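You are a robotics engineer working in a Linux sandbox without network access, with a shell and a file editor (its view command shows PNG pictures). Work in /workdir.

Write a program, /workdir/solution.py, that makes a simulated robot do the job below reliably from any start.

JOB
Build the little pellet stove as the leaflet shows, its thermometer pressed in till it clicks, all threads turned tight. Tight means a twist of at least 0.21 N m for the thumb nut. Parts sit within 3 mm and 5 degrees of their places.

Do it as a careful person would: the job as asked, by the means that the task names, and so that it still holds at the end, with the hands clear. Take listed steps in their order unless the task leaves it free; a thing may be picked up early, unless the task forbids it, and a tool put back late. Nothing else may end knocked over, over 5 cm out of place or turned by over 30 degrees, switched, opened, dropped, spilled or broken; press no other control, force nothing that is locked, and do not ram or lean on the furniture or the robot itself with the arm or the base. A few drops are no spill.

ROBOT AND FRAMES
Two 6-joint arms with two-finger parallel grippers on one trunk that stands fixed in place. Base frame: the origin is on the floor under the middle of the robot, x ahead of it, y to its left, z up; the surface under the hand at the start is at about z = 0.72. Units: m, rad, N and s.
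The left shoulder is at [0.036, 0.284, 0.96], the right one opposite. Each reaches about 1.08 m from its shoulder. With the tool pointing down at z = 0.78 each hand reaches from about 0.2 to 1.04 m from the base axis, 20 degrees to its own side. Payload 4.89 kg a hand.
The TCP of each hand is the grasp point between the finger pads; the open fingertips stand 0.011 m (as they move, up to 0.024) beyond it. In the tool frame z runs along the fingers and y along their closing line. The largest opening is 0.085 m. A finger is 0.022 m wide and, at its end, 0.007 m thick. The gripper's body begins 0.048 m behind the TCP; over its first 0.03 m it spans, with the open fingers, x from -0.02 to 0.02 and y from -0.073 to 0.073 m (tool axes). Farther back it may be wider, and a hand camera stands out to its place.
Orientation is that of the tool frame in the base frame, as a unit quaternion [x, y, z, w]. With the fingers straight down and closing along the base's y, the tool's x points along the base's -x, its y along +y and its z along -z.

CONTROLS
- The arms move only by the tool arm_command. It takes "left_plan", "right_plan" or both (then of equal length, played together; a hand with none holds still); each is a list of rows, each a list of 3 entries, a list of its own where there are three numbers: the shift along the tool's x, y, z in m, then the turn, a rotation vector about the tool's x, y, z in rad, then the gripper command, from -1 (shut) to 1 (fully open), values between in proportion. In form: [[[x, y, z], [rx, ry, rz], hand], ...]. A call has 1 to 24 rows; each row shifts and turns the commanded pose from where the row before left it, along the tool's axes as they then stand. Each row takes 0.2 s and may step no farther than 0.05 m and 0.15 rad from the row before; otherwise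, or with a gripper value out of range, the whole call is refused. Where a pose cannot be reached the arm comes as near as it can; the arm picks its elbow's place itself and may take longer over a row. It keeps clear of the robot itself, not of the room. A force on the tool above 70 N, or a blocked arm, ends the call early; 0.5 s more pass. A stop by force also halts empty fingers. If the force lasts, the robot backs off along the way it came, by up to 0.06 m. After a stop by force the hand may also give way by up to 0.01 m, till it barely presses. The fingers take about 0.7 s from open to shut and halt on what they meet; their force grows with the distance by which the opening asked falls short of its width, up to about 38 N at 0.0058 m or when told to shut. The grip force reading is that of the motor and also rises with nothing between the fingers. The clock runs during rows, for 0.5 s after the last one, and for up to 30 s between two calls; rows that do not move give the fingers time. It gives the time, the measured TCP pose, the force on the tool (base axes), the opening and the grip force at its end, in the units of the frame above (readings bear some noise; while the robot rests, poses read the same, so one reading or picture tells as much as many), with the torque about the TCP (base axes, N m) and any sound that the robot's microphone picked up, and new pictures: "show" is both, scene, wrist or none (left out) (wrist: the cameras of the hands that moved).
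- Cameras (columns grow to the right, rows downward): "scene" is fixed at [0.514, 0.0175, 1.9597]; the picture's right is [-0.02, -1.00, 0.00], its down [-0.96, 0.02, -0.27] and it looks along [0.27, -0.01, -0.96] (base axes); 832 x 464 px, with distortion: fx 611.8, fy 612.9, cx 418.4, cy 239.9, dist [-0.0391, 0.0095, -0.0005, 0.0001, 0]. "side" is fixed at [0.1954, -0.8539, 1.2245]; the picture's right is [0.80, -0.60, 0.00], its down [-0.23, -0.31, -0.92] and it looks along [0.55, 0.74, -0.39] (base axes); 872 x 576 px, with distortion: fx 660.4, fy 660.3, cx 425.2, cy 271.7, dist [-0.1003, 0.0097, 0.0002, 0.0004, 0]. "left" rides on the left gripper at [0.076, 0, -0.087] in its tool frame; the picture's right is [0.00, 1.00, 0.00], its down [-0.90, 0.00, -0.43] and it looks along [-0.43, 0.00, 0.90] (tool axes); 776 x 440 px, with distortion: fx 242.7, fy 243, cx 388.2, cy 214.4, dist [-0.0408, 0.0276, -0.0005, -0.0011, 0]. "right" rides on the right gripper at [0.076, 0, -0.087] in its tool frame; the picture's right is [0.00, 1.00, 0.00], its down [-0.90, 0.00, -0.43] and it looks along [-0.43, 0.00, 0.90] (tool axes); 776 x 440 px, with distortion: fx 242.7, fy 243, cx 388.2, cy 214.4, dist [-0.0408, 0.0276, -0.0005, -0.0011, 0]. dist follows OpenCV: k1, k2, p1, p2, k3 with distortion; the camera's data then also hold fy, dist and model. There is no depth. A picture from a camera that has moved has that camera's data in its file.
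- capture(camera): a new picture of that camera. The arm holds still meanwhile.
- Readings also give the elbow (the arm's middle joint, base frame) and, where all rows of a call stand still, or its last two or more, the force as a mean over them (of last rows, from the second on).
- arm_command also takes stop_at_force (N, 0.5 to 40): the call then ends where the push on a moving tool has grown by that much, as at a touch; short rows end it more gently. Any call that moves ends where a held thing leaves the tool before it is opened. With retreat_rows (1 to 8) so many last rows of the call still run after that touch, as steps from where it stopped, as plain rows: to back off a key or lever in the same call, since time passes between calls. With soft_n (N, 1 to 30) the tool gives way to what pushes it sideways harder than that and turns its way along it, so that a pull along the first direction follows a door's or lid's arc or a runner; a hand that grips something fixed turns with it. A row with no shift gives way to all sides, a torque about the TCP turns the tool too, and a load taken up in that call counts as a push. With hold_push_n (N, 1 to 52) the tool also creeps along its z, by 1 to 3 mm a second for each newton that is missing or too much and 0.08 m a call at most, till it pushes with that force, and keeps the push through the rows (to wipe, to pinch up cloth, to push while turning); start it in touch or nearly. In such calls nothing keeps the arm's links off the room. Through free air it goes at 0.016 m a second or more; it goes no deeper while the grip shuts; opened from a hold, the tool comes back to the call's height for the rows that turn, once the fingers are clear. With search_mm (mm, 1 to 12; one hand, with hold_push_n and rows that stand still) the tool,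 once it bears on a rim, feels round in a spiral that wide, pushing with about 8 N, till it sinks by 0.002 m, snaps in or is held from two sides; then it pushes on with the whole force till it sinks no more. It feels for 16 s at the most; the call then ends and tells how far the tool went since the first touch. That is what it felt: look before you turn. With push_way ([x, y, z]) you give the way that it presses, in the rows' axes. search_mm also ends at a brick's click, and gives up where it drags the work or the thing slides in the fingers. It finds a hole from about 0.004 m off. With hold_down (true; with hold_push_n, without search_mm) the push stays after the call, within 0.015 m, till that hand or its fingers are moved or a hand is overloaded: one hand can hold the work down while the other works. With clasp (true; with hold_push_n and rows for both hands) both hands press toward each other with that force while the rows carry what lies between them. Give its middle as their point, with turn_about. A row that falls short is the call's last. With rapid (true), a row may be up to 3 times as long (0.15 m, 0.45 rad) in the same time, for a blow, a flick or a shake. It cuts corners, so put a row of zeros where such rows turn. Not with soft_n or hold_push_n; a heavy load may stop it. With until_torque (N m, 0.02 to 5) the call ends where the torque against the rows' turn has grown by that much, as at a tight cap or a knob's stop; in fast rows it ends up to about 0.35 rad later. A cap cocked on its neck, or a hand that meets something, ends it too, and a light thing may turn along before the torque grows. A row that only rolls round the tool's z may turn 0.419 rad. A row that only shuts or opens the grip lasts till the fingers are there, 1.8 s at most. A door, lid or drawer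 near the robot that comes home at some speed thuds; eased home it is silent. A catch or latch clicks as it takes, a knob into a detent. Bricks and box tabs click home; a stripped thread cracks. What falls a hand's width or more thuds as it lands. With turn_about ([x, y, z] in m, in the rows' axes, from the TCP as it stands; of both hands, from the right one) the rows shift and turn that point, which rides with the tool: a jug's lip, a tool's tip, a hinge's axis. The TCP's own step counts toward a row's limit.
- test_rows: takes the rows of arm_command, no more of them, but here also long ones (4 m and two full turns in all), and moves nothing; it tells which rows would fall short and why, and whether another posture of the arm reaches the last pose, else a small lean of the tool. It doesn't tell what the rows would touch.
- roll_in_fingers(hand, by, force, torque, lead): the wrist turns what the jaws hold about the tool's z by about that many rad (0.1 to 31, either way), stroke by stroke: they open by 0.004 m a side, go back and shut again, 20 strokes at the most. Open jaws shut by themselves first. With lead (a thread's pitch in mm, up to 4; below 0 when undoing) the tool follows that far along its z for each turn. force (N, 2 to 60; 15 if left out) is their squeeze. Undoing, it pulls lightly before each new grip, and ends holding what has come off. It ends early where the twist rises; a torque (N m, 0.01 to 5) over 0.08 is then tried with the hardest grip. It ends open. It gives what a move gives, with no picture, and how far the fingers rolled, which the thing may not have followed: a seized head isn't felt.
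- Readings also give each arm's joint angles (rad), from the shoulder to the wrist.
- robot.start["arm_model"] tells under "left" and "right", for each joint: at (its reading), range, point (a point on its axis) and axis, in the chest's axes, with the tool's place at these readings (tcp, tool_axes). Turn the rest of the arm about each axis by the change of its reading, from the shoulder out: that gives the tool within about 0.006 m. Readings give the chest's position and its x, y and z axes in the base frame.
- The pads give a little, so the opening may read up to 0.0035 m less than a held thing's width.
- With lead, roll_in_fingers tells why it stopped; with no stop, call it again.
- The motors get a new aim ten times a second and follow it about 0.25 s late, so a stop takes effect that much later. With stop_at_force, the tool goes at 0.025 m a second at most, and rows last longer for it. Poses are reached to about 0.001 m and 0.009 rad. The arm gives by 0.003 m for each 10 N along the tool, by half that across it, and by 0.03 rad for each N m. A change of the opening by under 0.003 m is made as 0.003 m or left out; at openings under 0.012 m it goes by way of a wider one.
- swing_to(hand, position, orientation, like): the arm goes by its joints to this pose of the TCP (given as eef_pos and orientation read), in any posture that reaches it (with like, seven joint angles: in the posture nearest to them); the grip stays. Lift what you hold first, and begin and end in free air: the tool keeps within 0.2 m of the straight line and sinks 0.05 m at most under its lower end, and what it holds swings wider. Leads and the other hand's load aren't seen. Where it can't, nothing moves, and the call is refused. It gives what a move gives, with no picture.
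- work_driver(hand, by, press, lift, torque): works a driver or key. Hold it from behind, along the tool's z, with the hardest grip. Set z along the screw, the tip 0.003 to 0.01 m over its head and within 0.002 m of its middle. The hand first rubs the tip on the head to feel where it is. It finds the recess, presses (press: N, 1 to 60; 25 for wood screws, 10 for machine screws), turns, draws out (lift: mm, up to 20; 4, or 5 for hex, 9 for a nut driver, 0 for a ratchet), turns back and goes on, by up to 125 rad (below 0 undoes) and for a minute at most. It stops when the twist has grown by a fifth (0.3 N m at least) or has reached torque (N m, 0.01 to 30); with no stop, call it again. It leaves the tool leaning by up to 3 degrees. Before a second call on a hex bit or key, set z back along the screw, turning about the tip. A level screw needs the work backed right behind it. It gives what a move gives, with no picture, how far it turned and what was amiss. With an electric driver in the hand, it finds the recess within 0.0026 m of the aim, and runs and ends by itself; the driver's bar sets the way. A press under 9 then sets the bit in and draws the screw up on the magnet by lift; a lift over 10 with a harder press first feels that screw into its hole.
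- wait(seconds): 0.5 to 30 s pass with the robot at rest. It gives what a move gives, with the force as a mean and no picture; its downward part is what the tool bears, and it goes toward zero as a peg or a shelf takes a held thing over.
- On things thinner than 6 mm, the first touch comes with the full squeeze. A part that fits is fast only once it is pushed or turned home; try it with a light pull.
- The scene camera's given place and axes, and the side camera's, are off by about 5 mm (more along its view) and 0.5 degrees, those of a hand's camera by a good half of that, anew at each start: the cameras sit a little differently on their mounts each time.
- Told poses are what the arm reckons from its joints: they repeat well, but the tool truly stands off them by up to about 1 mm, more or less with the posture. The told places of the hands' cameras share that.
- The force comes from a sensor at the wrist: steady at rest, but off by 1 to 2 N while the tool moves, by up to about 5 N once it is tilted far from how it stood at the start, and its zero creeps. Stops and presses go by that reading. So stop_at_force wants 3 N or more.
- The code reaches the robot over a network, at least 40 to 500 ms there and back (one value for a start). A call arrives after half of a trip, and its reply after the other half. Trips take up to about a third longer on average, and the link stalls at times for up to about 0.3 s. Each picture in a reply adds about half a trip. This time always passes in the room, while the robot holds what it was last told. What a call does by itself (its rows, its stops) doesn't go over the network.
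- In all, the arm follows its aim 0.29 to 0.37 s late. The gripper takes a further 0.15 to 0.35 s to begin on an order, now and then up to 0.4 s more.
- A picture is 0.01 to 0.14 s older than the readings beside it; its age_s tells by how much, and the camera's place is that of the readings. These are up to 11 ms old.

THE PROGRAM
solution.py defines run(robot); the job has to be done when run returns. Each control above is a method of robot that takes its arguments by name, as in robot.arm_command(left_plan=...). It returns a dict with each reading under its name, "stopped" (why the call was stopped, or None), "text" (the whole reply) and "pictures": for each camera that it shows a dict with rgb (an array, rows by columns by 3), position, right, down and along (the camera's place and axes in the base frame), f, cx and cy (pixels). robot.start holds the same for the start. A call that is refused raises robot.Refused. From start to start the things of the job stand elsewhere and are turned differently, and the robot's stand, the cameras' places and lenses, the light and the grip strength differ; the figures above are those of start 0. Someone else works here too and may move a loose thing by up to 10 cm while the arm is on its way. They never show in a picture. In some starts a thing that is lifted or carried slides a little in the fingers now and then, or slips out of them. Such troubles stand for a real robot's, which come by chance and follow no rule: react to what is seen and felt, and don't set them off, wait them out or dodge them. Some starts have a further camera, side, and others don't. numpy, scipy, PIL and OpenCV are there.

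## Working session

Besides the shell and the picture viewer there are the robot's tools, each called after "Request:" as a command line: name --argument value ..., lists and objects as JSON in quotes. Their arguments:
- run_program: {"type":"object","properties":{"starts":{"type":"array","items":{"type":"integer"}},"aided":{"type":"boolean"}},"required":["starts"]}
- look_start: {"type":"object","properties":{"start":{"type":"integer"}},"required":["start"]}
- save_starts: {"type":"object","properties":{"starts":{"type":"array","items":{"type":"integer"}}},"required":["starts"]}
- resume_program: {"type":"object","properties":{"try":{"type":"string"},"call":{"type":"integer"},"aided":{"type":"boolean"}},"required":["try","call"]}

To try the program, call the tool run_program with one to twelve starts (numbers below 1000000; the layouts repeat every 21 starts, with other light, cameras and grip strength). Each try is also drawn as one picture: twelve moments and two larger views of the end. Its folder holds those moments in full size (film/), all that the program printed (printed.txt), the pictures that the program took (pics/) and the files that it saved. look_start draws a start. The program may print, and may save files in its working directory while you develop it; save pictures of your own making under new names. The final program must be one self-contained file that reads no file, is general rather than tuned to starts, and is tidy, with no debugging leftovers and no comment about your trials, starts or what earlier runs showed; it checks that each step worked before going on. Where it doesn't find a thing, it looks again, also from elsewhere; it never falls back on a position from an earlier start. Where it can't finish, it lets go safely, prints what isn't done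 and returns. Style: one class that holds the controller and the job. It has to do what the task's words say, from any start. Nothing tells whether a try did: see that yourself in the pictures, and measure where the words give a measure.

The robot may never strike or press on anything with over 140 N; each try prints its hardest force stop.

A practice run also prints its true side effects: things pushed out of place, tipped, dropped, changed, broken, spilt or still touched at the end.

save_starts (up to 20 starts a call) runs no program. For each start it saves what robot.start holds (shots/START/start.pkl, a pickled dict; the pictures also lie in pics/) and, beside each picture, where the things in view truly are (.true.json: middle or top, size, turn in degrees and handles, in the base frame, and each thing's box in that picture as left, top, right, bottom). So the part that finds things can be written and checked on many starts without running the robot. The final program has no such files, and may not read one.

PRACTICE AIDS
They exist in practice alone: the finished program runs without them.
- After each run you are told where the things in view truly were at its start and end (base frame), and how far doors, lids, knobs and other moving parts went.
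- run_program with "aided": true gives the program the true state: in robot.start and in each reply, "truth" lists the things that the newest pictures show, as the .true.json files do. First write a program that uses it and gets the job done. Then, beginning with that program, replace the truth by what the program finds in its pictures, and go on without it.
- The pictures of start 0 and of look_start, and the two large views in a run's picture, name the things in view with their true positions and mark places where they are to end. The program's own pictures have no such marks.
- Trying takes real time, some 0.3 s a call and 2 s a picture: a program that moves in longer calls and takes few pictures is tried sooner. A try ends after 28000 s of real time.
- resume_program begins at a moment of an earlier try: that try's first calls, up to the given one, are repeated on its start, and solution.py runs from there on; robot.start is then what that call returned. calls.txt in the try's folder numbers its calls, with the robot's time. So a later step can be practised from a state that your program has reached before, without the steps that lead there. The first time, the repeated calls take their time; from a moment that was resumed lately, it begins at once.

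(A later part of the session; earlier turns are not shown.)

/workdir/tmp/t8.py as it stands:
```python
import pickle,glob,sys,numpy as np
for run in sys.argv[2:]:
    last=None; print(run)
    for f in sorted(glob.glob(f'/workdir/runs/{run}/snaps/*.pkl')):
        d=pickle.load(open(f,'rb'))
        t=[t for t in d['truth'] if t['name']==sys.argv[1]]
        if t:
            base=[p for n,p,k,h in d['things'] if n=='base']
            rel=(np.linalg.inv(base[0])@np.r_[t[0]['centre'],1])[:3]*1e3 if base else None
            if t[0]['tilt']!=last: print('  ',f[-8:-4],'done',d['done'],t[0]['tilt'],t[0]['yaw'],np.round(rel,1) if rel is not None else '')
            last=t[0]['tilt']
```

```bash
cd /workdir; cat src/g_seat.py
```

```text
    # ------------------------------------------------------------ the steps

    def host_of(self, step):
        """What the step's part goes on: the stove as far as it is built, or the thermometer's stand."""
        return self.named('stand')[0] if step.on == 'stand' else self.base

    def seat_of(self, step):
        return self.host_of(step).pose @ step.place

    def over_seat(self, step, height):
        """The tool's pose that has the load this high over its seat."""
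        return self.seat_of(step) @ frame(Z * height) @ self.turn @ inverse(self.in_hand)

    def misfit(self, step, pose):
        """How far a pose is from the step's seat: the shift and the angle."""
        seat = self.seat_of(step)
        angle = (np.arccos(min(1.0, pose[:3, 2] @ seat[:3, 2])) if step.name in ROUND
                 else min(angle_between(pose, each) for each in self.alike(step.name, seat)))
        return carry(inverse(seat), pose[:3, 3]), angle

    def goals_of(self, step):
        """The poses in which the step's part may be let go. On the hood, the thermometer's dial is to face the front."""
        seat = shifted(self.seat_of(step), Z * step.drop)
        return [seat] if (step.name, step.on) == ('thermometer', 'hood') else self.alike(step.name, seat)

    def measure(self, step, views):
        """Brings the host's pose up to date by the very part that the step's part sits on. Tells how well that shows."""
        host = self.host_of(step)
        shape, pose = SHAPES[step.on], host.pose @ PLACES[step.on]
        others = self.scenery(host) + [(SHAPES[s.name], self.seat_of(s)) for s in self.done if s.name != step.on]
        if max(visible_edges(view, shape, pose, others).part for view in views) < 0.1:
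            return 1.0
        found, share = fit(views, shape, pose, (0.001, 0.001, 0, 0, 0, 0.005 * (step.on not in ROUND)), others)
        LOG('  parent', step.on, round(share, 2), POSE(inverse(pose) @ found)) #D
        if share > 0.35:
            host.pose = found @ inverse(PLACES[step.on])
        return share

    def fetch(self, step):
        """Takes a part for the step, by way of a handier spot if need be. One that has dropped into its seat is left there."""
        def errand(pose):
            return FALLEN_FRONT if step.name == 'front' and has_fallen(pose) else step

        def make_plan(thing):
            if has_fallen(thing.pose) and step.on != 'stand' and step.name not in PLATE_PLACES:
                return None
            return self.plan(thing, self.goals_of(errand(thing.pose)), most_lean=step.most_lean, above=step.above)

        def effort(thing):
            if not thing.known or thing.pose[2, 3] > TABLE + 0.02 or has_fallen(thing.pose):
                return -9
            plan = make_plan(thing)
            return plan.grasp.cost + 3 * lean_of(plan.grasp.pose) - plan.opening if plan else 9

        def is_handy(pose):
            most_lean = 0.9 if has_fallen(pose) and step.name in ('front', 'thermometer') else HANDY_LEAN
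            plan_at = partial(self.plan, thing, self.goals_of(errand(pose)), most_lean=min(step.most_lean, most_lean), above=step.above)
            return plan_at(pose) and plan_at(shifted(pose, X * 0.008))

        loose = self.named(step.name)
        thing = min(loose, key=effort) if len(loose) > 1 else loose[0]
        for _ in range(6):
            if lost := not thing.known:
                self.search(thing)
            shift, angle = self.misfit(step, thing.pose)
            if (lost or step.name == 'nut') and size(shift[:2]) < 0.003 and shift[2] < step.short - step.drop + 0.003 and angle < 0.07:
                return thing
            if step.name in BULKY and not overlap(*(footprint(t.shape, [t.pose], 0) for t in (thing, self.base))) and (
                    plan := make_plan(thing)):
                self.measure(step, [self.find_base([plan.hand])])
            if plan := self.take(thing, partial(make_plan, thing)):
                self.errand = errand(thing.pose)
                self.turn = frame(turn=Z * yaw_of(inverse(self.seat_of(step)) @ plan.goal))
                self.lift(LIFT if on_table(thing.shape, thing.pose) or has_fallen(thing.pose) else step.above)
                return thing
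            (self.park if step.on == 'stand' else self.make_handy)(thing, is_handy)
        raise RuntimeError(f'the {step.name} can not be brought to its place')

    def height_over(self, step):
        return self.misfit(step, self.load.pose)[0][2]

    def lower(self, step, force):
        """Lowers the load till it is in place or bears with this force."""
        beyond = -step.drop if step.drop else 0.003 + 0.0003 * force - step.short
        self.move(shifted(self.tool, -Z * (self.height_over(step) + beyond)), 0.0015, stop_at_force=force)
        LOG('  lowered', 'F', self.force, 'M', self.moment, self.misfit(step, self.load.pose)[0] * 1e3) #D

    def push_down(self, force, **options):
        self.stand(hold_push_n=force, push_way=(-Z @ self.tool[:3, :3]).tolist(), **options)

    def approach(self, step):
        """Carries the load over its seat, following the host if it has been moved."""
        for _ in range(3):
            seat = self.seat_of(step)
            self.travel(self.over_seat(step, step.above))
            view = self.look()
            self.check_hold(view)
            if step.name in BULKY or (self.measure(step, [view]) > 0.2 and apart(seat, self.seat_of(step)) < 0.003):
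                return
            if not self.find_near(self.host_of(step), view):
                break
        raise RuntimeError(f'the {step.on} does not show where it should be')

    def feel(self):
        """Gives a function that tells how the force, and the moment about a point over the load, change from now on."""
        self.nudge()
        force, moment = self.force, self.moment
        lever = self.tool[:3, 3] - (*self.load.pose[:2, 3], self.tool[2, 3] + SENSOR_BACK)
        return lambda: (self.force - force, self.moment - moment + np.cross(lever, self.force - force))

    def probe(self, step, depth, offsets):
        """Feels the load down by this depth, a millimetre at a time. Where it bears on a rim, it tries the next offset (mm)."""
        untried = list(np.array(offsets) @ self.seat_of(step)[:3, :2].T)
        here, change, level = np.zeros(3), self.feel(), self.height_over(step) - depth
        self.nudge(-Z * 2 * MM)
        for _ in range(100):
            force, moment = change()
            away = np.cross(moment, Z) / max(0.1, size(moment))
            LOG('    probe', here, self.misfit(step, self.load.pose)[0] * 1e3, force, np.cross(Z, moment)) #D
            if force[2] < 1.5 and size(moment) < 0.1:
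                if self.height_over(step) < level:
                    return
                self.nudge(-Z * MM)
            elif force @ away < -0.3 - max(0, force[2]) / 2:
                self.nudge(-0.6 * MM * away - 0.4 * MM * Z * (self.height_over(step) > level))
            elif untried:
                rim = unit(np.cross(Z, moment) - force * (1, 1, 0) * (self.tool[2, 3] + SENSOR_BACK - self.load.pose[2, 3]))
                there = untried.pop(np.argmin([size(o) + 0.5 * size(o - here) + 0.8 * (o - here) @ rim for o in untried]))
                self.nudge(Z * (1.5 + 0.3 * force[2].clip(1, 8)) * MM, (there - here) * MM)
                here = there
            else:
                return

    def slot_in(self, step):
        """Leads a plate into its slot by one corner, so that only one measure at a time has to be felt out."""
        def slanted(end):
            corner = frame(Y * end * self.load.shape.high[1])
            over = frame((0, -0.005 * end, step.depth + 0.007)) @ corner @ frame(turn=X * -SLANT * end) @ inverse(corner)
            return self.seat_of(step) @ over @ self.turn

        def ease(end):
            tool = slanted(end) @ inverse(self.in_hand)
            arm = posture(self.hand, tool)
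            gap = self.clearance(self.hand, [tool], self.width, without=[self.load])
            return arm.elbow + 100 * min(0.005, gap) + 3 * end * carry(inverse(self.seat_of(step)), tool[:3, 3])[1] if arm else -9

        end = max((1, -1), key=ease)
        self.settle(slanted(end))
        self.probe(step, 0.012, [(side * x, 0) for x in (0.7, 1.4, 2.1, 2.8, 3.5) for side in (1, -1)])
        way, change = self.seat_of(step)[:3, 1] * end, self.feel()
        for _ in range(10):
            self.nudge(way * MM)
            LOG('    slide', self.misfit(step, self.load.pose)[0] * 1e3, *change()) #D
            if change()[1] @ np.cross(Z, way) > 0.25:
                break
        self.nudge(way * -0.7 * MM)
        self.move(shifted(self.tool, -0.007 * self.load.pose[:3, 2]), CREEPING, stop_at_force=5)
        LOG('    sunk', self.misfit(step, self.load.pose)[0] * 1e3, *change()) #D
        corner = carry(self.load.pose, Y * end * self.turn[1, 1] * self.load.shape.high[1])
        self.move(frame(corner, self.seat_of(step)[:3, 0] * SLANT * end) @ frame(-corner) @ self.tool, CREEPING, stop_at_force=5)
        LOG('    levelled', self.misfit(step, self.load.pose)[0] * 1e3, *change()) #D

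    def rub_in(self, step):
        """Lets the load bear lightly and rubs it to and fro, lane by lane, till it has sunk past its rims."""
        along, aside = self.seat_of(step)[:3, :2].T * MM
        change = self.feel()
        for lane in (0, 0, 1, -2, 3, -4, 5, -6, 3):
            while change()[0][2] < 2.5:
                if self.height_over(step) < step.narrows:
                    return
                self.nudge(-Z * MM)
                LOG('    probe', np.array([0, lane, 0]), self.misfit(step, self.load.pose)[0] * 1e3, change()[0], np.cross(Z, change()[1])) #D
            self.nudge(aside * lane, *[along] * 3, *[-along] * 6, *[along] * 3)
            LOG('  rubbed', lane, self.misfit(step, self.load.pose)[0] * 1e3, *change()) #D

    def set_snug(self, step):
        """Slides the load over to the side that it is to rest against."""
        way, change = self.seat_of(step)[:3, :3] @ step.snug, self.feel()
        for _ in range(4):
            self.nudge(way * MM)
            LOG('    snug', self.misfit(step, self.load.pose)[0] * 1e3, *change()) #D
            if change()[1] @ np.cross(Z, way) > 0.07:
                break

    def insert(self, step):
        """Brings the load to its seat by sight and into it by feel."""
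        for attempts_left in (2, 1, 0):
            self.move(self.over_seat(step, step.depth + 0.008), 0.005, stop_at_force=6)
            view = self.look()
            self.check_hold(view)
            if step.name not in BULKY:
                self.measure(step, [view])
            self.settle(self.over_seat(step, step.depth + 0.006) @ self.in_hand)
            offsets = [offset for offset in product(range(-3, 4), repeat=2) if 0 < size(offset) <= 3.2]
            if step.name == 'guard':
                self.slot_in(step)
            elif step.name == 'hood':
                self.probe(step, 0.0095, offsets)
                self.rub_in(step)
            elif step.name not in ROUND:
                self.probe(step, self.height_over(step) - step.narrows, offsets)
            if step.snug.any() and self.height_over(step) < step.depth - 0.002:
                self.move(shifted(self.tool, Z * min(0, step.short + 0.002 - self.height_over(step))), 0.0015, stop_at_force=4)
                self.set_snug(step)
            for force in step.pushes:
                self.lower(step, force)
                if step.name in ROUND and self.height_over(step) > max(step.depth - 0.003, step.short + 0.002):
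                    self.push_down(10, search_mm=3)
                    LOG('  searched', 'F', self.force, self.misfit(step, self.load.pose)[0] * 1e3) #D
                if self.height_over(step) < step.short + 0.002:
                    break
            self.check_hold(self.look(), enough=0.5)
            shift, angle = self.misfit(step, self.load.pose)
            LOG('  before release', shift * 1e3, round(np.degrees(angle), 1)) #D
            height = max(step.short + (0.002 if step.drop else 0.003), 0 if attempts_left else step.depth - 0.004)
            play = 2 if step.name in PUSH_FITS else 1
            if size(shift[:2]) < 0.0045 * play and shift[2] < height and angle < 0.07 * play:
                return
            self.move(shifted(self.tool, Z * (step.depth + 0.008 - shift[2])), 0.003)
        raise RuntimeError(f'the {step.name} does not go into its place')

    def screw_down(self, step, nut):
        """Turns the nut down its stud till it is tight."""
        if not self.load and not self.take(nut, lambda: self.plan(nut, [nut.pose], most_lean=0.0, above=0.0)):
            raise RuntimeError('the nut is out of reach on its stud')
        self.load = None
        for _ in range(5):
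            self.note(self.robot.roll_in_fingers(hand=self.hand, by=31, force=15, torque=NUT_TORQUE, lead=NUT_PITCH))
            nut.pose = self.tool @ self.in_hand
            LOG('  rolled', self.reply['fingers rolled'], self.misfit(step, nut.pose)[0] * 1e3) #D
            tight = 'rose to the torque' in self.reply['text']
            if tight or self.misfit(step, nut.pose)[0][2] < -0.004:
                break
        self.release(self.held_width + RELEASE)
        self.back_off()
        nut.pose, nut.known = self.seat_of(step), tight
        if not tight:
            raise RuntimeError('the nut does not come tight on the hood')

    def press_home(self, step, thing):
        """Presses a push fit in with the fingertips, ever harder, till it clicks or is down."""
        opening, top = PUSH_FITS[step.name], carry(self.seat_of(step), Z * thing.shape.high[2])
        poses = (frame(top + Z * 0.025, Z * heading) @ frame(turn=Y * lean) @ DOWN @ frame((0.011 * (lean > 0), 0, -fingertip(opening)))
                 for lean in np.arange(5) * 0.15 for heading in np.arange(12) * np.pi / 6)
        start = self.bring_fingertips(poses, opening)
        self.move(shifted(start, Z * -0.025), 0.0015, stop_at_force=4)
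        for force in (15, 25, 35, 44, 52):
            self.push_down(force, rows=8)
            height = self.tool[2, 3] - start[2, 3] + 0.025
            LOG('  pressed', force, round(height * 1e3, 1), self.force, [l for l in self.reply['text'].splitlines() if 'heard' in l]) #D
            if home := any(sound in self.reply['text'] for sound in ('snap', 'click')) or (height < 0.001 and force > 20):
                break
        self.move(shifted(self.tool, Z * 0.03), 0.005)
        self.back_off()
        self.set_fingers(WIDEST)
        thing.pose, thing.known = self.seat_of(step), home
        if not home:
            raise RuntimeError(f'the {step.name} does not go home')

    def check_seat(self, thing, step):
        """Looks from two sides whether the part sits in its place. If so, it counts as part of the stove from now on."""
        views = [self.look()]
        views += self.look_across(self.tool)
        self.measure(step, views)
        seat, others, turns = self.seat_of(step), self.scenery(thing), step.name not in ROUND
        start = min(self.alike(step.name, seat), key=partial(angle_between, thing.pose))
        sway = 0.04 if step.name in PLATE_PLACES else 0.002
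        _, in_place = fit(views, thing.shape, start, (0.0007, 0.0007, 0.0003, 0.002, sway, 0.005 * turns), others, (4, 2, 1.5))
        pose, share = fit(views, thing.shape, start, (0.004, 0.004, 0.005, 0.08, 0.08, 0.04 * turns), others, (14, 8, 4, 2.5, 1.5))
        shift, angle = self.misfit(step, pose)
        LOG('  seat', step.name, round(in_place, 2), round(share, 2), shift * 1e3, round(np.degrees(angle), 1), TRUE(step.name, pose)) #D
        astray = step.name not in PUSH_FITS and share > in_place + 0.1 and (size(shift[:2]) > 0.0035 or shift[2] > 0.003)
        if astray or max(in_place, share) < 0.35:
            thing.pose, thing.known = pose, share > 0.4
            raise RuntimeError(f'the {step.name} does not sit right')
        self.things = [t for t in self.things if t is not thing]
        self.done.append(step)
        self.base.shape = model(self.base.shape.solids + [moved(s, step.place[:3, 3]) for s in thing.shape.solids], 5)

    def bring(self, step):
        """Puts a part where the step says, and gives it. A nut stays in the fingers."""
        thing = self.load or self.fetch(step)
        if self.load:
            self.approach(self.errand)
            self.insert(self.errand)
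        if self.load and step.name != 'nut':
            self.release(self.held_width + RELEASE)
            thing.pose = shifted(thing.pose, Z * -self.errand.drop)
            self.back_off()
        return thing

    def stow(self, thermometer):
        """Puts the thermometer into its stand, since it would topple on the bare table."""
        if size(self.misfit(STOW_THERMOMETER, thermometer.pose)[0]) < 0.005:
            raise RuntimeError('the thermometer is out of reach in its stand')
        self.persist(self.bring, STOW_THERMOMETER)
        thermometer.known = self.find_near(thermometer, self.look())

    def sway_of_guard(self):
        """Looks from the front how far the guard's top edge stands behind the middle of its slot."""
        step, shape = STEPS[GUARD_STEP], SHAPES['guard']
        self.measure(step, [view := self.find_base(reaches=(0.22, 0.27, 0.33))])
        others = [(SHAPES['base'], self.base.pose)] + [(SHAPES[s.name], self.seat_of(s)) for s in self.done if s is not step]
        pose, share = fit([view], shape, self.seat_of(step), (0.0005, 0.001, 0.0003, 0, 0.06, 0.003), others, (9, 5, 2.5, 1.5))
        LOG('  sway', round(share, 2), carry(inverse(self.seat_of(step)) @ pose, Z * shape.high[2]) * 1e3, TRUE('guard', pose)) #D
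        if share < 0.4:
            raise RuntimeError('the guard does not show in its slot')
        return carry(inverse(self.seat_of(step)) @ pose, Z * shape.high[2])[0]

    def right_guard(self):
        """The guard's slot lets it lean too far, so the shut fingertips nudge its top edge till it stands upright."""
        aim, last_side = 0.0, 0
        for nudges_left in range(5, -1, -1):
            sway = self.sway_of_guard()
            if abs(sway) < (0.0016 if nudges_left > 3 else 0.0026):
                return
            if not nudges_left:
                raise RuntimeError('the guard keeps leaning')
            side, seat = np.sign(sway), self.seat_of(STEPS[GUARD_STEP])
            aim -= 0.0012 * side * (side == last_side)
            touch = frame((0.011 * -side, 0, 0.004 * (1 + side) - fingertip(0.0)))
            tips = [seat @ frame((aim + 0.0004 * side, 0, 0.049 + 0.003 * side), Y * -lean) @ DOWN @ touch for lean in (0.15, 0.3, 0.45, 0.6)]
            aside, last_side = 0.011 * side * seat[:3, 0], side
            start = self.bring_fingertips(shifted(pose, aside + 0.025 * Z) for pose in tips)
            if not self.move(shifted(start, -0.025 * Z), 0.005, stop_at_force=4):
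                self.move(shifted(start, -0.025 * Z - aside), 0.0007, stop_at_force=4)
            self.move(shifted(self.tool, 0.5 * aside), CREEPING)
            self.move(start, 0.005)
            self.back_off()

    def install(self, step):
        thing = self.bring(step)
        if step.name == 'nut':
            self.screw_down(step, thing)
        elif step.name in PUSH_FITS:
            self.press_home(step, thing)
        self.check_seat(thing, step)

    # ------------------------------------------------------------ the whole job

    def recover(self, step=None):
        """Gets the hand clear after a setback and sets down its load, unless that can't stand and its step is to be tried again."""
        thing = self.load
        if not thing:
            self.set_fingers(max(self.width, self.opening[self.hand]))
        elif thing is self.base:
            self.release(self.held_width + 0.02)
            self.back_off()
        else:
            self.lift()
            if not (step and self.errand and step.on == self.errand.on and thing.name in ('thermometer', *PLATE_PLACES)):
                spots = (spot for rest in STAGES[thing.name] for spot in islice(self.free_spots(thing, rest, [self.hand]), 300))
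                poses = (pose for spot in spots for pose in self.alike(thing.name, spot)
                         if tilt_of(pose @ inverse(self.in_hand) @ DOWN) < STEEPEST
                         and self.clearance(self.hand, [pose @ inverse(self.in_hand)], self.width + 0.012, without=[thing]) > 0.001)
                goal = next(poses, None)
                if goal is None:
                    raise RuntimeError(f'there is no room to set the {thing.name} down')
                self.put_down(goal)

    def persist(self, action, *arguments):
        """Tries an action up to five times, and gets clear after each setback."""
        for attempts_left in range(4, -1, -1):
            try:
                if attempts_left < 4:
                    self.recover(*arguments)
                return action(*arguments)
            except (RuntimeError, self.robot.Refused) as setback:
                LOG('SETBACK', setback); SAVE(self, 'setback') #D
                if not attempts_left:
                    raise
                print(f'{setback}; trying again')

    def work(self):
        try:
            self.persist(self.survey)
            SAVE(self, 'survey') #D
            self.persist(self.draw_near)
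            SAVE(self, 'near') #D
            for step in STEPS[len(self.done):]:
                if step is STEPS[HOOD_STEP]:
                    self.persist(self.push_back)
                    self.persist(self.right_guard)
                    SAVE(self, 'righted') #D
                self.persist(self.install, step)
                SAVE(self, f'step {len(self.done) - 1} {step.name}') #D
            LOG('tilts', [(t['name'], t['tilt']) for t in DEV.truth if t['tilt']]) #D
            print('The stove is built.')
        except (RuntimeError, self.robot.Refused) as failure:
            print(f'Stopped because {failure}. Not done: {", ".join(step.name for step in STEPS[len(self.done):])}.')
        for action in (self.recover, self.push_back, self.rest):
            try:
                action()
            except (RuntimeError, self.robot.Refused) as failure:
                print(f'While getting clear: {failure}.')


def run(robot):
    StoveBuilder(robot).work()
```

```bash
cd /workdir; cat src/b_models.py src/c_steps.py src/z_dev.py
```

```text
# ---------------------------------------------------------------- the parts

IRON, BLACK, STEEL, RED, WOOD, CLAY, BRASS, GREEN, WHITE, SHEET, DARK_WOOD, SHADOW = range(12)
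TONES = np.array([-0.7, -1.8, np.nan, np.nan, np.nan, 0.7, np.nan, np.nan, 0.8, np.nan, np.nan, np.nan])
# For each paint its redness, blueness and brightness against the table's (as logarithms), then their spreads.
COLOURS = np.array([(0.0, 0.01, -0.6, 0.08, 0.06, 0.25), (0.2, 0.0, -1.2, 0.4, 0.15, 0.5),
                    (-0.04, 0.02, -0.05, 0.08, 0.06, 0.3), (0.63, -0.08, -0.25, 0.2, 0.1, 0.3),
                    (0.19, -0.27, -0.1, 0.08, 0.09, 0.22), (0.12, -0.27, 0.35, 0.07, 0.07, 0.2),
                    (0.18, -0.7, -0.15, 0.09, 0.2, 0.3), (-0.28, -0.12, -0.3, 0.16, 0.08, 0.3),
                    (0.02, -0.05, 0.47, 0.07, 0.07, 0.17), (0.07, -0.09, -0.2, 0.09, 0.1, 0.25),
                    (0.25, -0.32, -0.55, 0.12, 0.14, 0.35), (-0.16, -0.05, -0.75, 0.13, 0.07, 0.35)])
FAINT = 0.025


def mirrored(make):
    """The solids that make gives for the left side (1) and for the right side (-1)."""
    return make(1) + make(-1)


BASE = [box((-147, 142.5), (-115, 115), (19, 30), IRON), box((58.1, 62.2), (-91, 91), (30, 30.2), BLACK),
        box((62.2, 66), (-95, 95), (30, 44), IRON), *fence((-128.2, 54.1), (-102, 102), (30, 44), 4, IRON),
        *fence((71.3, 130.5), (-66.6, 66.6), (30, 38), 3, IRON),
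        *mirrored(lambda s: [box((58.1, 62.2), (s * 91, s * 95), (30, 44), IRON),
                             box((-17.6, 17.6), (s * 115, s * 152), (19, 28.5), IRON),
                             tube(8, (28.5, 79), IRON, at=(0, s * 140)), tube(4, (79, 98), STEEL, at=(0, s * 140)),
                             box((-146.4, -143.5), (s * 82, s * 113), (30, 55.6), IRON),
                             box((-139, -135.8), (s * 82, s * 113), (30, 55.6), IRON),
                             box((-143.5, -139), (s * 109.5, s * 113), (30, 55.6), IRON)])]
HOOD = [prism([(-110.5, 0), (110.5, 0), (110.5, 55), (70, 100), (-70, 100), (-110.5, 55)], 0, -134, 141, RED),
        box((-23, 47), (-8.7, 8.7), (116, 131.5), WOOD), tube(22, (100, 100.2), BLACK, at=(101, 0)),
        tube(28, (100, 114.5), STEEL, 24, (-90.3, 0)), tube(8, (100, 107), STEEL, 3, (-28.3, -46)),
        *mirrored(lambda s: [box((-14, 14), (s * 110.5, s * 152.5), (50, 55), RED),
                             tube(4.7, (55, 55.2), STEEL, at=(0, s * 140))])]
GRATE = [box((-25.2, 25.2), (-62.1, 62.1), (0, 3.8), IRON), *fence((-25.2, 25.2), (-62.1, 62.1), (0, 35.4), 2.5, IRON),
         *(box((-18, 18), (y - 3, y + 3), (3.8, 3.9), BLACK) for y in np.linspace(-50, 50, 8))]
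RACK = [box((-45, 45), (-70, 70), (0, 6), DARK_WOOD),
        *mirrored(lambda s: [box((s * a, s * b), (-70, 70), (6, 24), DARK_WOOD) for a, b in ((20, 29), (33, 42))])]


def guard(x=0, z=0):
    return [box((x - 1.5, x + 1.5), (-90, 90), (z, z + 52), SHEET)]


def front(x=0, z=0):
    outline = np.add([(-108, 0), (108, 0), (108, 55), (68, 100), (-68, 100), (-108, 55)], (0, z))
    return [prism(outline, 0, x - 1.5, x + 1.5, SHEET), box((x - 17, x - 1.5), (-24.5, 24.5), (z + 74, z + 94), WOOD)]


SHAPES = {name: model(solids, spacing) for name, solids, spacing in (
    ('base', BASE, 5), ('hood', HOOD, 4), ('rack', RACK, 4), ('full rack', RACK + guard(-34, 6) + front(26, 6), 4),
    ('stand', [box((-20, 20), (-20, 20), (0, 6), WOOD), tube(9, (6, 32), WOOD, 3.3)], 3),
    ('brick', [box((-90, 90), (-25, 25), (0, 22), CLAY)], 4),
    ('guard', guard(), 3), ('front', front(), 3),
    ('grate', GRATE, 4),
    ('nut', [tube(8, (0, 4), BRASS, 4.5), tube(14, (4, 15), BRASS, 4.5)], 2),
    ('thermometer', [tube(2.5, (0, 25), STEEL), tube(17, (25, 36.8), STEEL), tube(15.4, (36.8, 37), WHITE),
                     tube(1.4, (37, 37.2), BLACK)], 2),
    ('hopper', [tube(21.2, (0, 12), STEEL, 18), tube(27.9, (12, 15), STEEL, 24.8), tube(27.9, (15, 57.3), GREEN, 24.8),
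                tube(24.8, (12, 15), SHADOW, 18), tube(24.8, (15, 57.2), SHADOW, 24.75)], 3),
    ('lid', [tube(24, (0, 8), STEEL), tube(27.8, (8, 10.8), STEEL), tube(9.4, (10.8, 26), WOOD)], 3),
    ('chimney', [tube(23, (0, 100), STEEL, 20)], 3),
    ('cowl', [tube(18.4, (0, 11.7), IRON), tube(24, (11.7, 14.7), IRON), tube(23.9, (14.7, 14.9), BLACK),
              tube(27, (25.1, 34), IRON)], 3))}
ROUND = 'nut', 'thermometer', 'hopper', 'lid', 'chimney', 'cowl'
LIKE_SIDES = {'brick': 2, 'guard': 2, 'grate': 2, 'rack': 2, 'stand': 4, **dict.fromkeys(ROUND, 24)}
NEEDLE = np.radians(135)
PLATE_PLACES = {'guard': frame((-0.0315, 0, 0.006), Y * -0.055), 'front': frame((0.0305, 0, 0.0055), Y * -0.065)}


def rests(name, *tilts, axis=Y):
    """The poses in which a part lies over the origin when it is tipped by these angles (degrees)."""
    shape, poses = SHAPES[name], [frame(turn=axis * np.radians(tilt)) for tilt in tilts]
    return [shifted(pose, -middle_of(shape, pose) * (1, 1, 0) - Z * lowest(shape, pose)) if tilt else pose
            for tilt, pose in zip(tilts, poses)]


# How the parts may come to lie when they fall; plates may also lean on something.
FALLS = {'brick': rests('brick', 0, 25, 90, axis=X), 'guard': rests('guard', -90, -60, -30),
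         'grate': rests('grate', 0, 90, 180) + rests('grate', 90, axis=X), 'nut': rests('nut', 0, 90, 180),
         'thermometer': rests('thermometer', 0, 60, 90, 180), 'front': rests('front', 90, -78.2, 55, -55, 25, -25),
         'hopper': rests('hopper', 0, 90, 180), 'lid': rests('lid', 0, 140, 180), 'chimney': rests('chimney', 0, 90),
         'cowl': rests('cowl', 0, 77.5, 90, 158)}
# How they are set down, the best first. Where a part can't stay so, it tips over the right way.
STAGES = {'brick': rests('brick', 0, 55, 90, axis=X), 'guard': rests('guard', -60), 'hood': rests('hood', 0),
          'grate': rests('grate', 0, 90) + rests('grate', 90, 180, axis=X), 'nut': rests('nut', 0, 90, 180),
          'thermometer': rests('thermometer', 60, 90, 180), 'front': rests('front', 90, -78.2, -60),
          'hopper': rests('hopper', 0, 90, 180), 'lid': rests('lid', 0, 45, 70, 140), 'chimney': rests('chimney', 0, 90),
          'cowl': rests('cowl', 0, 25, 77.5, 158)}
GUARD_PROP = frame((-0.098, 0, 0.055), Y * -1.5)  # on the bricks and the front's posts, its top edge juts out


def has_fallen(pose):
    return tilt_of(pose) > 0.5


# The table's top, and what stands round it: the house wall and its door frame, the railing, the leaflet, the next table.
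TABLE_HALF = 0.41, 0.6
TOP = model([box((-410, 410), (-600, 600), (-1, 0), SHEET)], 15)
ROOM = model([box((-410, 410), (-600, 600), (-60, 0), SHEET), box((-2000, 1000), (600, 900), (-720, 1500), WHITE),
              box((-620, -400), (570, 700), (-720, 1500), WHITE), box((420, 600), (-2000, 700), (-720, 330), WOOD),
              prism([(185, 0), (335, 285), (420, 285), (420, 0)], 1, -1500, -110, WHITE),
              box((-410, 410), (-1500, -630), (-60, 90), GREEN)], 500)


# ---------------------------------------------------------------- the leaflet

def seat(name, place, depth, on='base', above=None, narrows=None, drop=0, catch=0, pushes=(4, 10), snug=(0, 0, 0)):
    """A step of the leaflet, in mm and N.

    The part has its place on the base, goes in so deep into what it sits on, and is past all rims below the height
    narrows. It is let go short of its place where the fingers have no room (drop), or where it meets a thread, a clip or
    a tight fit (catch). It is lowered with these pushes in turn. Some parts are set snug against one side.
    """
    return Record(name=name, place=frame(np.array(place) * MM), depth=depth * MM, on=on, pushes=pushes, snug=np.array(snug),
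                  above=(above or depth + 25) * MM, narrows=(narrows or depth - 3) * MM, drop=drop * MM,
                  short=(drop + catch) * MM, most_lean=0.0 if name == 'nut' else STEEPEST)


STEPS = [seat('brick', (-37.05, 76.2, 30), 14, drop=3, snug=Y), seat('brick', (-37.05, -76.2, 30), 14, drop=3, snug=-Y),
         seat('brick', (-37.05, 25.5, 30), 22, narrows=11, drop=10, snug=Y), seat('brick', (-37.05, -25, 30), 22, narrows=11, drop=10),
         seat('guard', (60.15, 0, 30), 14), seat('grate', (100.9, 0, 30), 8),
         seat('hood', (0.3, 0, 30), 26, above=85, narrows=12),
         *(seat('nut', (0, y, 85), 13, 'hood', above=30, catch=7.5) for y in (140, -140)),
         seat('thermometer', (-28, -46, 114.5), 22.5, 'hood', catch=9.5, pushes=(4, 18)),
         seat('front', (-141.2, 0, 30), 26),
         seat('hopper', (101, 0, 118), 12, 'hood'), seat('lid', (101, 0, 167.3), 8, 'hopper'),
         seat('chimney', (-90, 0, 130), 14.5, 'hood', catch=7.5, pushes=(12, 20)), seat('cowl', (-90, 0, 218), 12, 'chimney')]
GUARD_STEP, HOOD_STEP = 4, 6
FALLEN_FRONT = seat('front', (-141.2, 0, 30), 26, drop=14)  # held by its top edge, which comes level with the hood's top
STOW_THERMOMETER = seat('thermometer', (0, 0, 8.4), 23.6, 'stand')
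PLACES = {'base': np.eye(4), 'stand': np.eye(4), **{step.name: step.place for step in STEPS}}
BULKY = 'hood', 'front'  # in the hand, these hide the stove from its camera
PUSH_FITS = {'thermometer': 0.0, 'chimney': 0.036}  # with the opening at which the fingertips bear on their tops
NUT_TORQUE, NUT_PITCH = 0.3, 1.25
STRAY, SWING = 0.042, 0.33  # so far the base may stay out of its place, and turned
HANDY_LEAN, SLANT = 0.55, 0.085
BACK, LIFT, RELEASE = 0.07, 0.025, 0.009



# ---------------------------------------------------------------- sliding the base

BASE_SHADOW = model([box((-147, 142.5), (-115, 115), (-50, 500), IRON), box((-17.6, 17.6), (-152, 152), (-50, 500), IRON)], 100)
FOOTING = 0.13  # the lever with which the friction of its feet resists turning


def dragged(pose, offset, angle, length):
    """Where the base comes to stand when its front wall, gripped at this offset, is drawn so far in this direction."""
    way = pose[:3, :3] @ np.append(-direction(angle), 0) * length / 4
    for _ in range(4):
        grip = carry(pose, (-0.13, offset, 0))
        lever = grip - pose[:3, 3]
        pose = frame(grip + way, np.cross(lever, way) / (FOOTING ** 2 + lever @ lever)) @ frame(-grip) @ pose
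    return pose


def pushing_offset(start, goal):
    """Where along its front edge the base has to be pushed so that it comes to the goal."""
    way = carry(inverse(between(start, goal, 0.5)), goal[:3, 3]) * 2
    return -(FOOTING ** 2 * yaw_of(inverse(start) @ goal) + 0.147 * way[1]) / max(way[0], MM)


import pickle, time, os, json
np.set_printoptions(precision=3, suppress=True, linewidth=200)
DEV = Record(robot=None, calls=0, truth=[], t0=time.time(), log=None)
NAMES = {'fire brick': 'brick', 'flame guard': 'guard', 'stove front': 'front', 'fire grate': 'grate', 'stove hood': 'hood', 'chimney pipe': 'chimney', 'rain cowl': 'cowl', 'pellet hopper': 'hopper', 'hopper lid': 'lid', 'thumb nut': 'nut', 'stove thermometer': 'thermometer', 'thermometer block': 'stand'}
def LOG(*a):
    if DEV.log is None: DEV.log = open('log.txt', 'a', buffering=1)
    print(f'[{DEV.calls}]', *a, file=DEV.log)
def POSE(p):
    return '-' if p is None else '(%.1f %.1f %.1f | %.2f %.2f %.2f)' % (*(p[:3, 3] * 1e3), *np.degrees(turn_of(p)))
def TRUE(name, pose):
    c = [t for t in DEV.truth if NAMES.get(t['name']) == name]
    if not c or pose is None: return ''
    sh = SHAPES[name]; mid = carry(pose, (sh.low + sh.high) / 2 + Z * 0.005 * (name == 'cowl'))
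    t = min(c, key=lambda t: size(mid - t['centre']))
    return 'err %s tilt %s yaw %s' % (((mid - t['centre']) * 1e3).round(1), t['tilt'], t['yaw'])
class Counting:
    def __init__(s, r): s.r = r; s.Refused = r.Refused; s.start = r.start; DEV.truth = r.start.get('truth', [])
    def __getattr__(s, n):
        f = getattr(s.r, n)
        def g(**k):
            DEV.calls += 1; out = f(**k); DEV.truth = out.get('truth') or DEV.truth
            if n != 'capture' and (out.get('stopped') or 'sound' in out.get('text', '').lower() or n != 'arm_command'):
                LOG('   *', n, {a: b for a, b in k.items() if 'plan' not in a}, out.get('stopped'), [l for l in out['text'].splitlines() if not l.startswith(('left_', 'right_', 'chest', 'time'))][:4])
            return out
        return g
def SNAP(b, camera, view):
    os.makedirs('snaps', exist_ok=True); name = f'snaps/{DEV.calls:04d}'
    cv2.imwrite(name + '.png', (view.image - 12)[..., ::-1].clip(0, 255).astype('u1'))
    pickle.dump(dict(view={k: v for k, v in vars(view).items() if k not in ('image', 'hands')}, camera=camera, hand=b.hand, tools=b.tools, width=b.width, done=len(b.done), in_hand=b.in_hand,
                     things=[(t.name, t.pose, t.known, t is b.load) for t in b.things], truth=DEV.truth, table=b.table), open(name + '.pkl', 'wb'))
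def SAVE(b, tag):
    d = {k: v for k, v in b.__dict__.items() if k not in ('robot', 'reply', 'survey', 'draw_near')}
    pickle.dump((DEV.calls, d), open(f'state_{DEV.calls}.pkl', 'wb')); LOG('== checkpoint', tag, 't', b.reply['time'], 'real', round(time.time() - DEV.t0))
def LOAD(robot, path, cls=None):
    b = (cls or StoveBuilder)(Counting(robot)); DEV.calls, d = pickle.load(open(path, 'rb')); b.__dict__.update(d); b.note(robot.start)
    for t in b.things: t.shape = SHAPES[t.name]; t.taken_at = getattr(t, 'taken_at', t.pose)
    if b.home is not None: b.survey = lambda: None
    if b.done: b.draw_near = lambda: None
    b.done = STEPS[:len(b.done)]
    if b.base: b.base.shape = model(BASE + [moved(s, st.place[:3, 3]) for st in b.done for s in SHAPES[st.name].solids], 5)
    return b
```

```bash
cd /workdir; cat src/d_control.py; ls runs | tail -15
```

```text
# ---------------------------------------------------------------- the robot at work

FAST, CARRYING, NEAR, FEELING, CREEPING = 0.045, 0.03, 0.012, 0.003, 0.001  # lengths of a row
STILL = [0, 0, 0]
SENSOR_BACK = 0.14  # about a point so far behind the TCP the moment reads with the least noise


class StoveBuilder:
    """The controller and the job. One hand works at a time; a setback in a step is raised as a RuntimeError."""

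    def __init__(self, robot):
        self.robot = robot
        self.hand = 'left'
        self.load = self.in_hand = self.held_width = self.turn = self.errand = None
        self.opening = dict.fromkeys(SIDES, WIDEST)
        self.mounts = {camera: Record(fix=np.eye(4), slack=np.repeat((shift, turn), 3)) for camera, shift, turn
                       in (('left', 0.003, 0.005), ('right', 0.003, 0.005), ('scene', 0.006, 0.009))}
        self.things, self.done = [], []
        self.table = self.base = self.home = self.places = None
        self.note(robot.start)
        self.middle = (self.tools['left'][:3, 3] + self.tools['right'][:3, 3]) / 2
        self.rests = {hand: self.rest_pose(hand, bearing(hand, self.tools[hand][:3, 3])[0]) for hand in SIDES}

    # ------------------------------------------------------------ moving

    @property
    def tool(self):
        return self.tools[self.hand]

    def note(self, reply):
        """Keeps the readings of a reply."""
        self.reply = reply
        self.tools = {hand: frame(reply[f'{hand}_eef_pos'], Rotation.from_quat(reply[f'{hand}_orientation']).as_rotvec())
                      for hand in SIDES}
        self.width = reply[f'{self.hand}_gripper_width']
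        self.force = np.array(reply[f'{self.hand}_contact_force'])
        self.moment = np.array(reply[f'{self.hand}_moment'])
        if self.load:
            self.load.pose = self.tool @ self.in_hand

    def grip_command(self):
        return 2 * self.opening[self.hand] / WIDEST - 1

    def play(self, rows, **options):
        """Plays rows on the working hand. Tells why it was stopped, if it was."""
        for first in range(0, len(rows), 24):
            self.note(self.robot.arm_command(**{f'{self.hand}_plan': rows[first:first + 24]}, **options))
            if self.load and (self.width < self.held_width - 0.0025 or 'left the tool' in self.reply['text']):
                lost, self.load = self.load, None
                lost.known = False
                raise RuntimeError(f'the {lost.name} slipped out of the fingers')
            if self.reply['stopped']:
                return self.reply['stopped']
        return None

    def stand(self, rows=2, **options):
        return self.play([[STILL, STILL, self.grip_command()]] * rows, **options)

    def move(self, goal, step=NEAR, **options):
        """Goes straight to the goal. Tells why it was stopped, if it was."""
        return self.play(rows_along([self.tool, goal], step, self.grip_command()), **options)

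    def nudge(self, *shifts, turn=STILL):
        """Makes these small steps (base axes), and then stands still for a steady reading."""
        rows = [[(shift @ self.tool[:3, :3]).tolist(), list(turn), self.grip_command()] for shift in shifts]
        self.play(rows + [[STILL, STILL, self.grip_command()]] * 3)

    def settle(self, goal):
        """Brings the load to the goal as nearly as the arm's steps of a millimetre allow."""
        if self.move(goal @ inverse(self.in_hand), 0.005, stop_at_force=6):
            return
        for _ in range(2):
            shift = np.round((goal - self.load.pose)[:3, 3] / 0.00105) * MM * (1, 1, 0)
            turn = turn_of(inverse(self.tool) @ goal @ inverse(self.in_hand))
            turn *= abs(turn) > 0.006
            if shift.any() or turn.any():
                self.nudge(shift, turn=turn.tolist())
        LOG('    miss', POSE(inverse(goal) @ self.load.pose)) #D

    def set_fingers(self, opening):
        self.opening[self.hand] = min(WIDEST, opening)
        self.stand(1)

    def release(self, opening):
        self.load = None
        self.set_fingers(opening)

    def clearance(self, hand, poses, opening, load=None, in_hand=None, without=()):
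        """The least gap between the arm, with its load, and all else in these poses; -1 if one is out of reach."""
        points = gripper(round(opening, 3)).points
        if load:
            points = np.vstack([points, carry(in_hand, load.shape.points[::2])])
        arms = [arm_balls(hand, pose) for pose in poses]
        if any(arm is None for arm in arms):
            return -1.0
        balls = np.vstack(arms + [np.c_[carry(pose, points), np.zeros(len(points))] for pose in poses])
        other = 'left' if hand == 'right' else 'right'
        idle = np.vstack([arm_balls(other, self.rests[other]), (*self.rests[other][:3, 3], 0.075), (0, 0, 0.9, 0.17)])
        outer = np.vstack([arm[9:] for arm in arms] + [(*pose[:3, 3], 0.075) for pose in poses])
        gap = np.min(size(outer[:, None, :3] - idle[:, :3]) - outer[:, 3:] - idle[:, 3])
        for shape, pose in self.scenery(load, *without) + self.room():
            local = carry(inverse(pose), balls[:, :3])
            near = np.max(np.maximum(shape.low - local, local - shape.high), 1) < balls[:, 3] + 0.04
            if near.any():
                gap = min(gap, np.min(distance(shape, local[near]) - balls[near, 3]))
        return min(gap, 0.04)

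    def route(self, goal):
        """Poses along a clear way to the goal. An empty hand keeps well up; a load stays low and off other things."""
        hand, opening, start = self.hand, max(self.width, self.opening[self.hand]), self.tool
        gap = partial(self.clearance, hand, opening=opening, load=self.load, in_hand=self.in_hand)
        needs = [min(0.01, gap([end])) - 0.003 for end in (start, goal)]
        if apart(start, goal) < 0.04 and angle_between(start, goal) < 0.4 and gap(line(start, goal)) > min(needs):
            return line(start, goal)
        rims = HAND_BALLS[:, None, :3] + HAND_BALLS[:, None, 3:] * np.array([X, -X, Y, -Y, Z])
        carried = carry(self.in_hand, self.load.shape.points) if self.load else np.zeros((1, 3))
        hanging = np.vstack([carried, gripper(round(opening, 3)).points[::2], *rims])
        floor, slope = (TABLE, 1.5) if self.load else (TABLE + 0.11, 0.5)
        ground = relief(self.scenery(self.load), 0.02 if self.load else 0.035)

        def way(laps, spare, bulge):
            poses = np.array([drawn_in(hand, shifted(pose, Z * (max(start[2, 3], goal[2, 3]) - pose[2, 3])))
                              for pose in arc(hand, start, goal, laps, bulge)])
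            places = poses[:, :3, 3]
            offsets = hanging @ poses[:, :3, :3].transpose(0, 2, 1)
            under = ground(places[:, None] + offsets).clip(floor)
            levels = np.max(under + spare - offsets[..., 2], 1)
            levels[[0, -1]] = np.maximum(levels[[0, -1]], (start[2, 3], goal[2, 3]))
            gone = np.cumsum(size(np.diff(places, axis=0, prepend=places[:1])))
            levels = cv2.dilate(levels, np.ones(3)).ravel()
            places[:, 2] = np.max(levels - slope * abs(gone[:, None] - gone), 1)
            risk = places[:, 2] - TABLE + 0.1 * (under[:, :len(carried)].max(1) > floor + 0.005)
            if self.load:
                risk += np.any(abs(carry(inverse(self.table), places)[:, :2]) > np.subtract(TABLE_HALF, 0.05), 1)
            return np.diff(gone) @ (0.05 + risk[1:]), poses

        bulges = [np.zeros(2)] + [length * direction(k * np.pi / 4) for length in (0.07, 0.15, 0.25) for k in range(8)]
        for spare, laps in product((0.02, 0.07, 0.14), windings(hand, start, goal)):
            ways = (way(laps, spare, bulge) for bulge in bulges)
            for _, poses in sorted(ways, key=lambda way: way[0]) if self.load else ways:
                across = [drawn_in(hand, pose) for pose in poses]
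                up, down = line(start, across[0]), line(across[-1], goal)
                if gap(up) > needs[0] and gap(down) > needs[1] and all(
                        gap(half) > min(0.012, gap(half[:1]) - 0.003)
                        for half in (across[:len(across) // 2], across[:len(across) // 2 - 1:-1])):
                    return up + across + down
        raise RuntimeError('there is no clear way')

    def travel(self, goal):
        if self.play(rows_along(self.route(goal), CARRYING if self.load else FAST, self.grip_command())):
            raise RuntimeError('the arm was stopped on its way')
        if size((goal - self.tool)[:3, 3]) > 0.02 or angle_between(goal, self.tool) > 0.15:
            raise RuntimeError('the arm did not get where it was sent')

    @staticmethod
    def rest_pose(hand, heading):
        return flat(*shoulder(hand)[:2], heading, 1.08) @ frame(X * 0.29, Z * 0.45 * SIDES[hand]) @ DOWN

    def rest(self):
        """Takes the working hand out of the way."""
        self.opening[self.hand] = WIDEST if self.width > 0.06 else self.opening[self.hand]
        if size(self.tool[:3, 3] - self.rests[self.hand][:3, 3]) > 0.02:
            self.travel(self.rests[self.hand])

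    def use(self, hand):
        if hand != self.hand:
            self.rest()
            self.hand = hand
            self.note(self.reply)

    # ------------------------------------------------------------ looking

    def view_of(self, camera, picture):
        hands = [camera] if camera in SIDES else SIDES
        view = make_view(picture, self.mounts[camera], [
            (gripper(round(min(WIDEST, self.reply[f'{hand}_gripper_width']), 3)), self.tools[hand]) for hand in hands])
        area, half = (flat(*self.middle[:2]), (0.3, 0.3)) if self.table is None else (self.table, TABLE_HALF)
        eye = camera_pose(view)
        rays = np.c_[np.random.default_rng(0).uniform(-1, 1, (1200, 2)) * view.centre / view.focal, np.ones(1200)] @ eye[:3, :3].T
        ground = eye[:3, 3] + rays * (TABLE - eye[2, 3]) / rays[:, 2:]
        ground = ground[in_sight(view, ground)]
        bare = np.all(abs(carry(inverse(area), ground)[:, :2]) < half, 1) & in_sight(view, ground, self.scenery() + self.room())
        view.grey = commonest(shades(view, ground[bare] if bare.sum() > 20 else ground))
        SNAP(self, camera, view) #D
        return view

    def look(self):
        """A picture of the working hand's camera, taken at rest."""
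        self.stand(show='wrist')
        return self.view_of(self.hand, self.reply['pictures'][self.hand])

    def overview(self):
        self.rest()
        return self.view_of('scene', self.robot.capture(camera='scene')['pictures']['scene'])

    def scenery(self, *without):
        """The models and poses of the known things, which may hide others."""
        return [(t.shape, t.pose) for t in self.things if t.known and not among(t, without)]

    def room(self):
        return [] if self.table is None else [(ROOM, self.table)]

033_start229
034_start210
035_start210
036_start233
036_start235
036_start241
036_start242
036_start243
036_start244
036_start245
036_start246
036_start247
036_start248
036_start249
036_start251
```

```bash
cd /workdir; ./py tmp/t8.py 'flame guard' 036_start241 036_start242 036_start249 036_start246 036_start233 036_start235 036_start244 036_start245 036_start247 036_start248 036_start251
```

```text
036_start241
   0003 done 0 3 -107.0 
   0194 done 4 1 -91.0 [59.4 -0.7 95. ]
   0196 done 4 0 -91.0 [59.4 -0.7 79. ]
   0263 done 5 6 -91.0 [58.9 -1.5 56. ]
   0280 done 6 0 -91.0 [60.1 -1.7 56. ]
   0319 done 6 6 -91.0 [57. -2. 56.]
036_start242
   0003 done 0 3 -97.0 
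   0210 done 4 0 -93.0 [60.7 -0.9 95. ]
   0259 done 4 6 -93.0 [57.2 -1.3 56. ]
   0316 done 6 2 -93.0 [60.7 -1.1 56. ]
   0325 done 6 4 -93.0 [59.2 -1.9 56. ]
   0334 done 6 0 -93.0 [59.7 -1.2 56. ]
   0375 done 6 5 -93.0 [57.9 -0.7 56. ]
   0402 done 7 6 -93.0 [57.4 -1.1 56. ]
036_start249
   0003 done 0 3 -68.0 
   0189 done 4 0 -90.0 [60.7 -1.6 96. ]
   0250 done 5 3 -90.0 [59.2 -2.6 56. ]
   0318 done 7 6 -90.0 [57.2 -2.1 56. ]
036_start246
   0003 done 0 3 -71.0 
   0260 done 4 4 -53.0 [ 284.  -273.6   32. ]
   0270 done 4 0 74.0 [61.   0.8 94. ]
   0328 done 4 1 74.0 [59.1  0.2 77. ]
   0391 done 4 0 74.0 [64.  -2.5 70. ]
   0394 done 4 1 74.0 [57.8  0.9 77. ]
   0447 done 4 5 74.0 [61.6  9.  63. ]
   0451 done 4 3 74.0 [ 58.2   2.8 100. ]
   0516 done 4 2 74.0 [60.3 -0.7 56. ]
   0674 done 6 6 74.0 [58.6 -1.3 56. ]
   0703 done 6 2 75.0 [59.9 -1.2 56. ]
   0801 done 7 0 75.0 [61.6 -0.4 56. ]
036_start233
   0003 done 0 3 -99.0 
   0219 done 4 0 88.0 [58.4 -2.9 94. ]
036_start235
   0003 done 0 3 -110.0 
   0214 done 4 0 -90.0 [61.   0.8 96. ]
036_start244
   0003 done 0 3 -71.0 
   0219 done 4 0 85.0 [60.7  2.  94. ]
   0279 done 4 1 85.0 [62.9 -2.9 70. ]
   0282 done 4 0 85.0 [59.4  2.8 78. ]
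   0316 done 4 6 85.0 [58.3  0.8 56. ]
   0376 done 6 0 85.0 [60.1 -0.3 56. ]
036_start245
   0003 done 0 3 -89.0 
   0209 done 4 0 -90.0 [60.4 -0.1 96. ]
   0241 done 4 5 -90.0 [61.4  0.3 56. ]
   0285 done 6 0 -90.0 [60.1  0.2 56. ]
036_start247
   0003 done 0 3 -88.0 
   0204 done 4 0 -92.0 [59.3 -0.4 95. ]
   0244 done 4 5 -92.0 [60.1  1.6 56. ]
   0288 done 6 0 -92.0 [58.1  1.7 56. ]
036_start248
   0003 done 0 3 -96.0 
   0187 done 4 0 91.0 [59.5  0.4 96. ]
036_start251
   0003 done 0 3 -85.0 
   0226 done 4 0 -98.0 [59.7  1.2 94. ]
```

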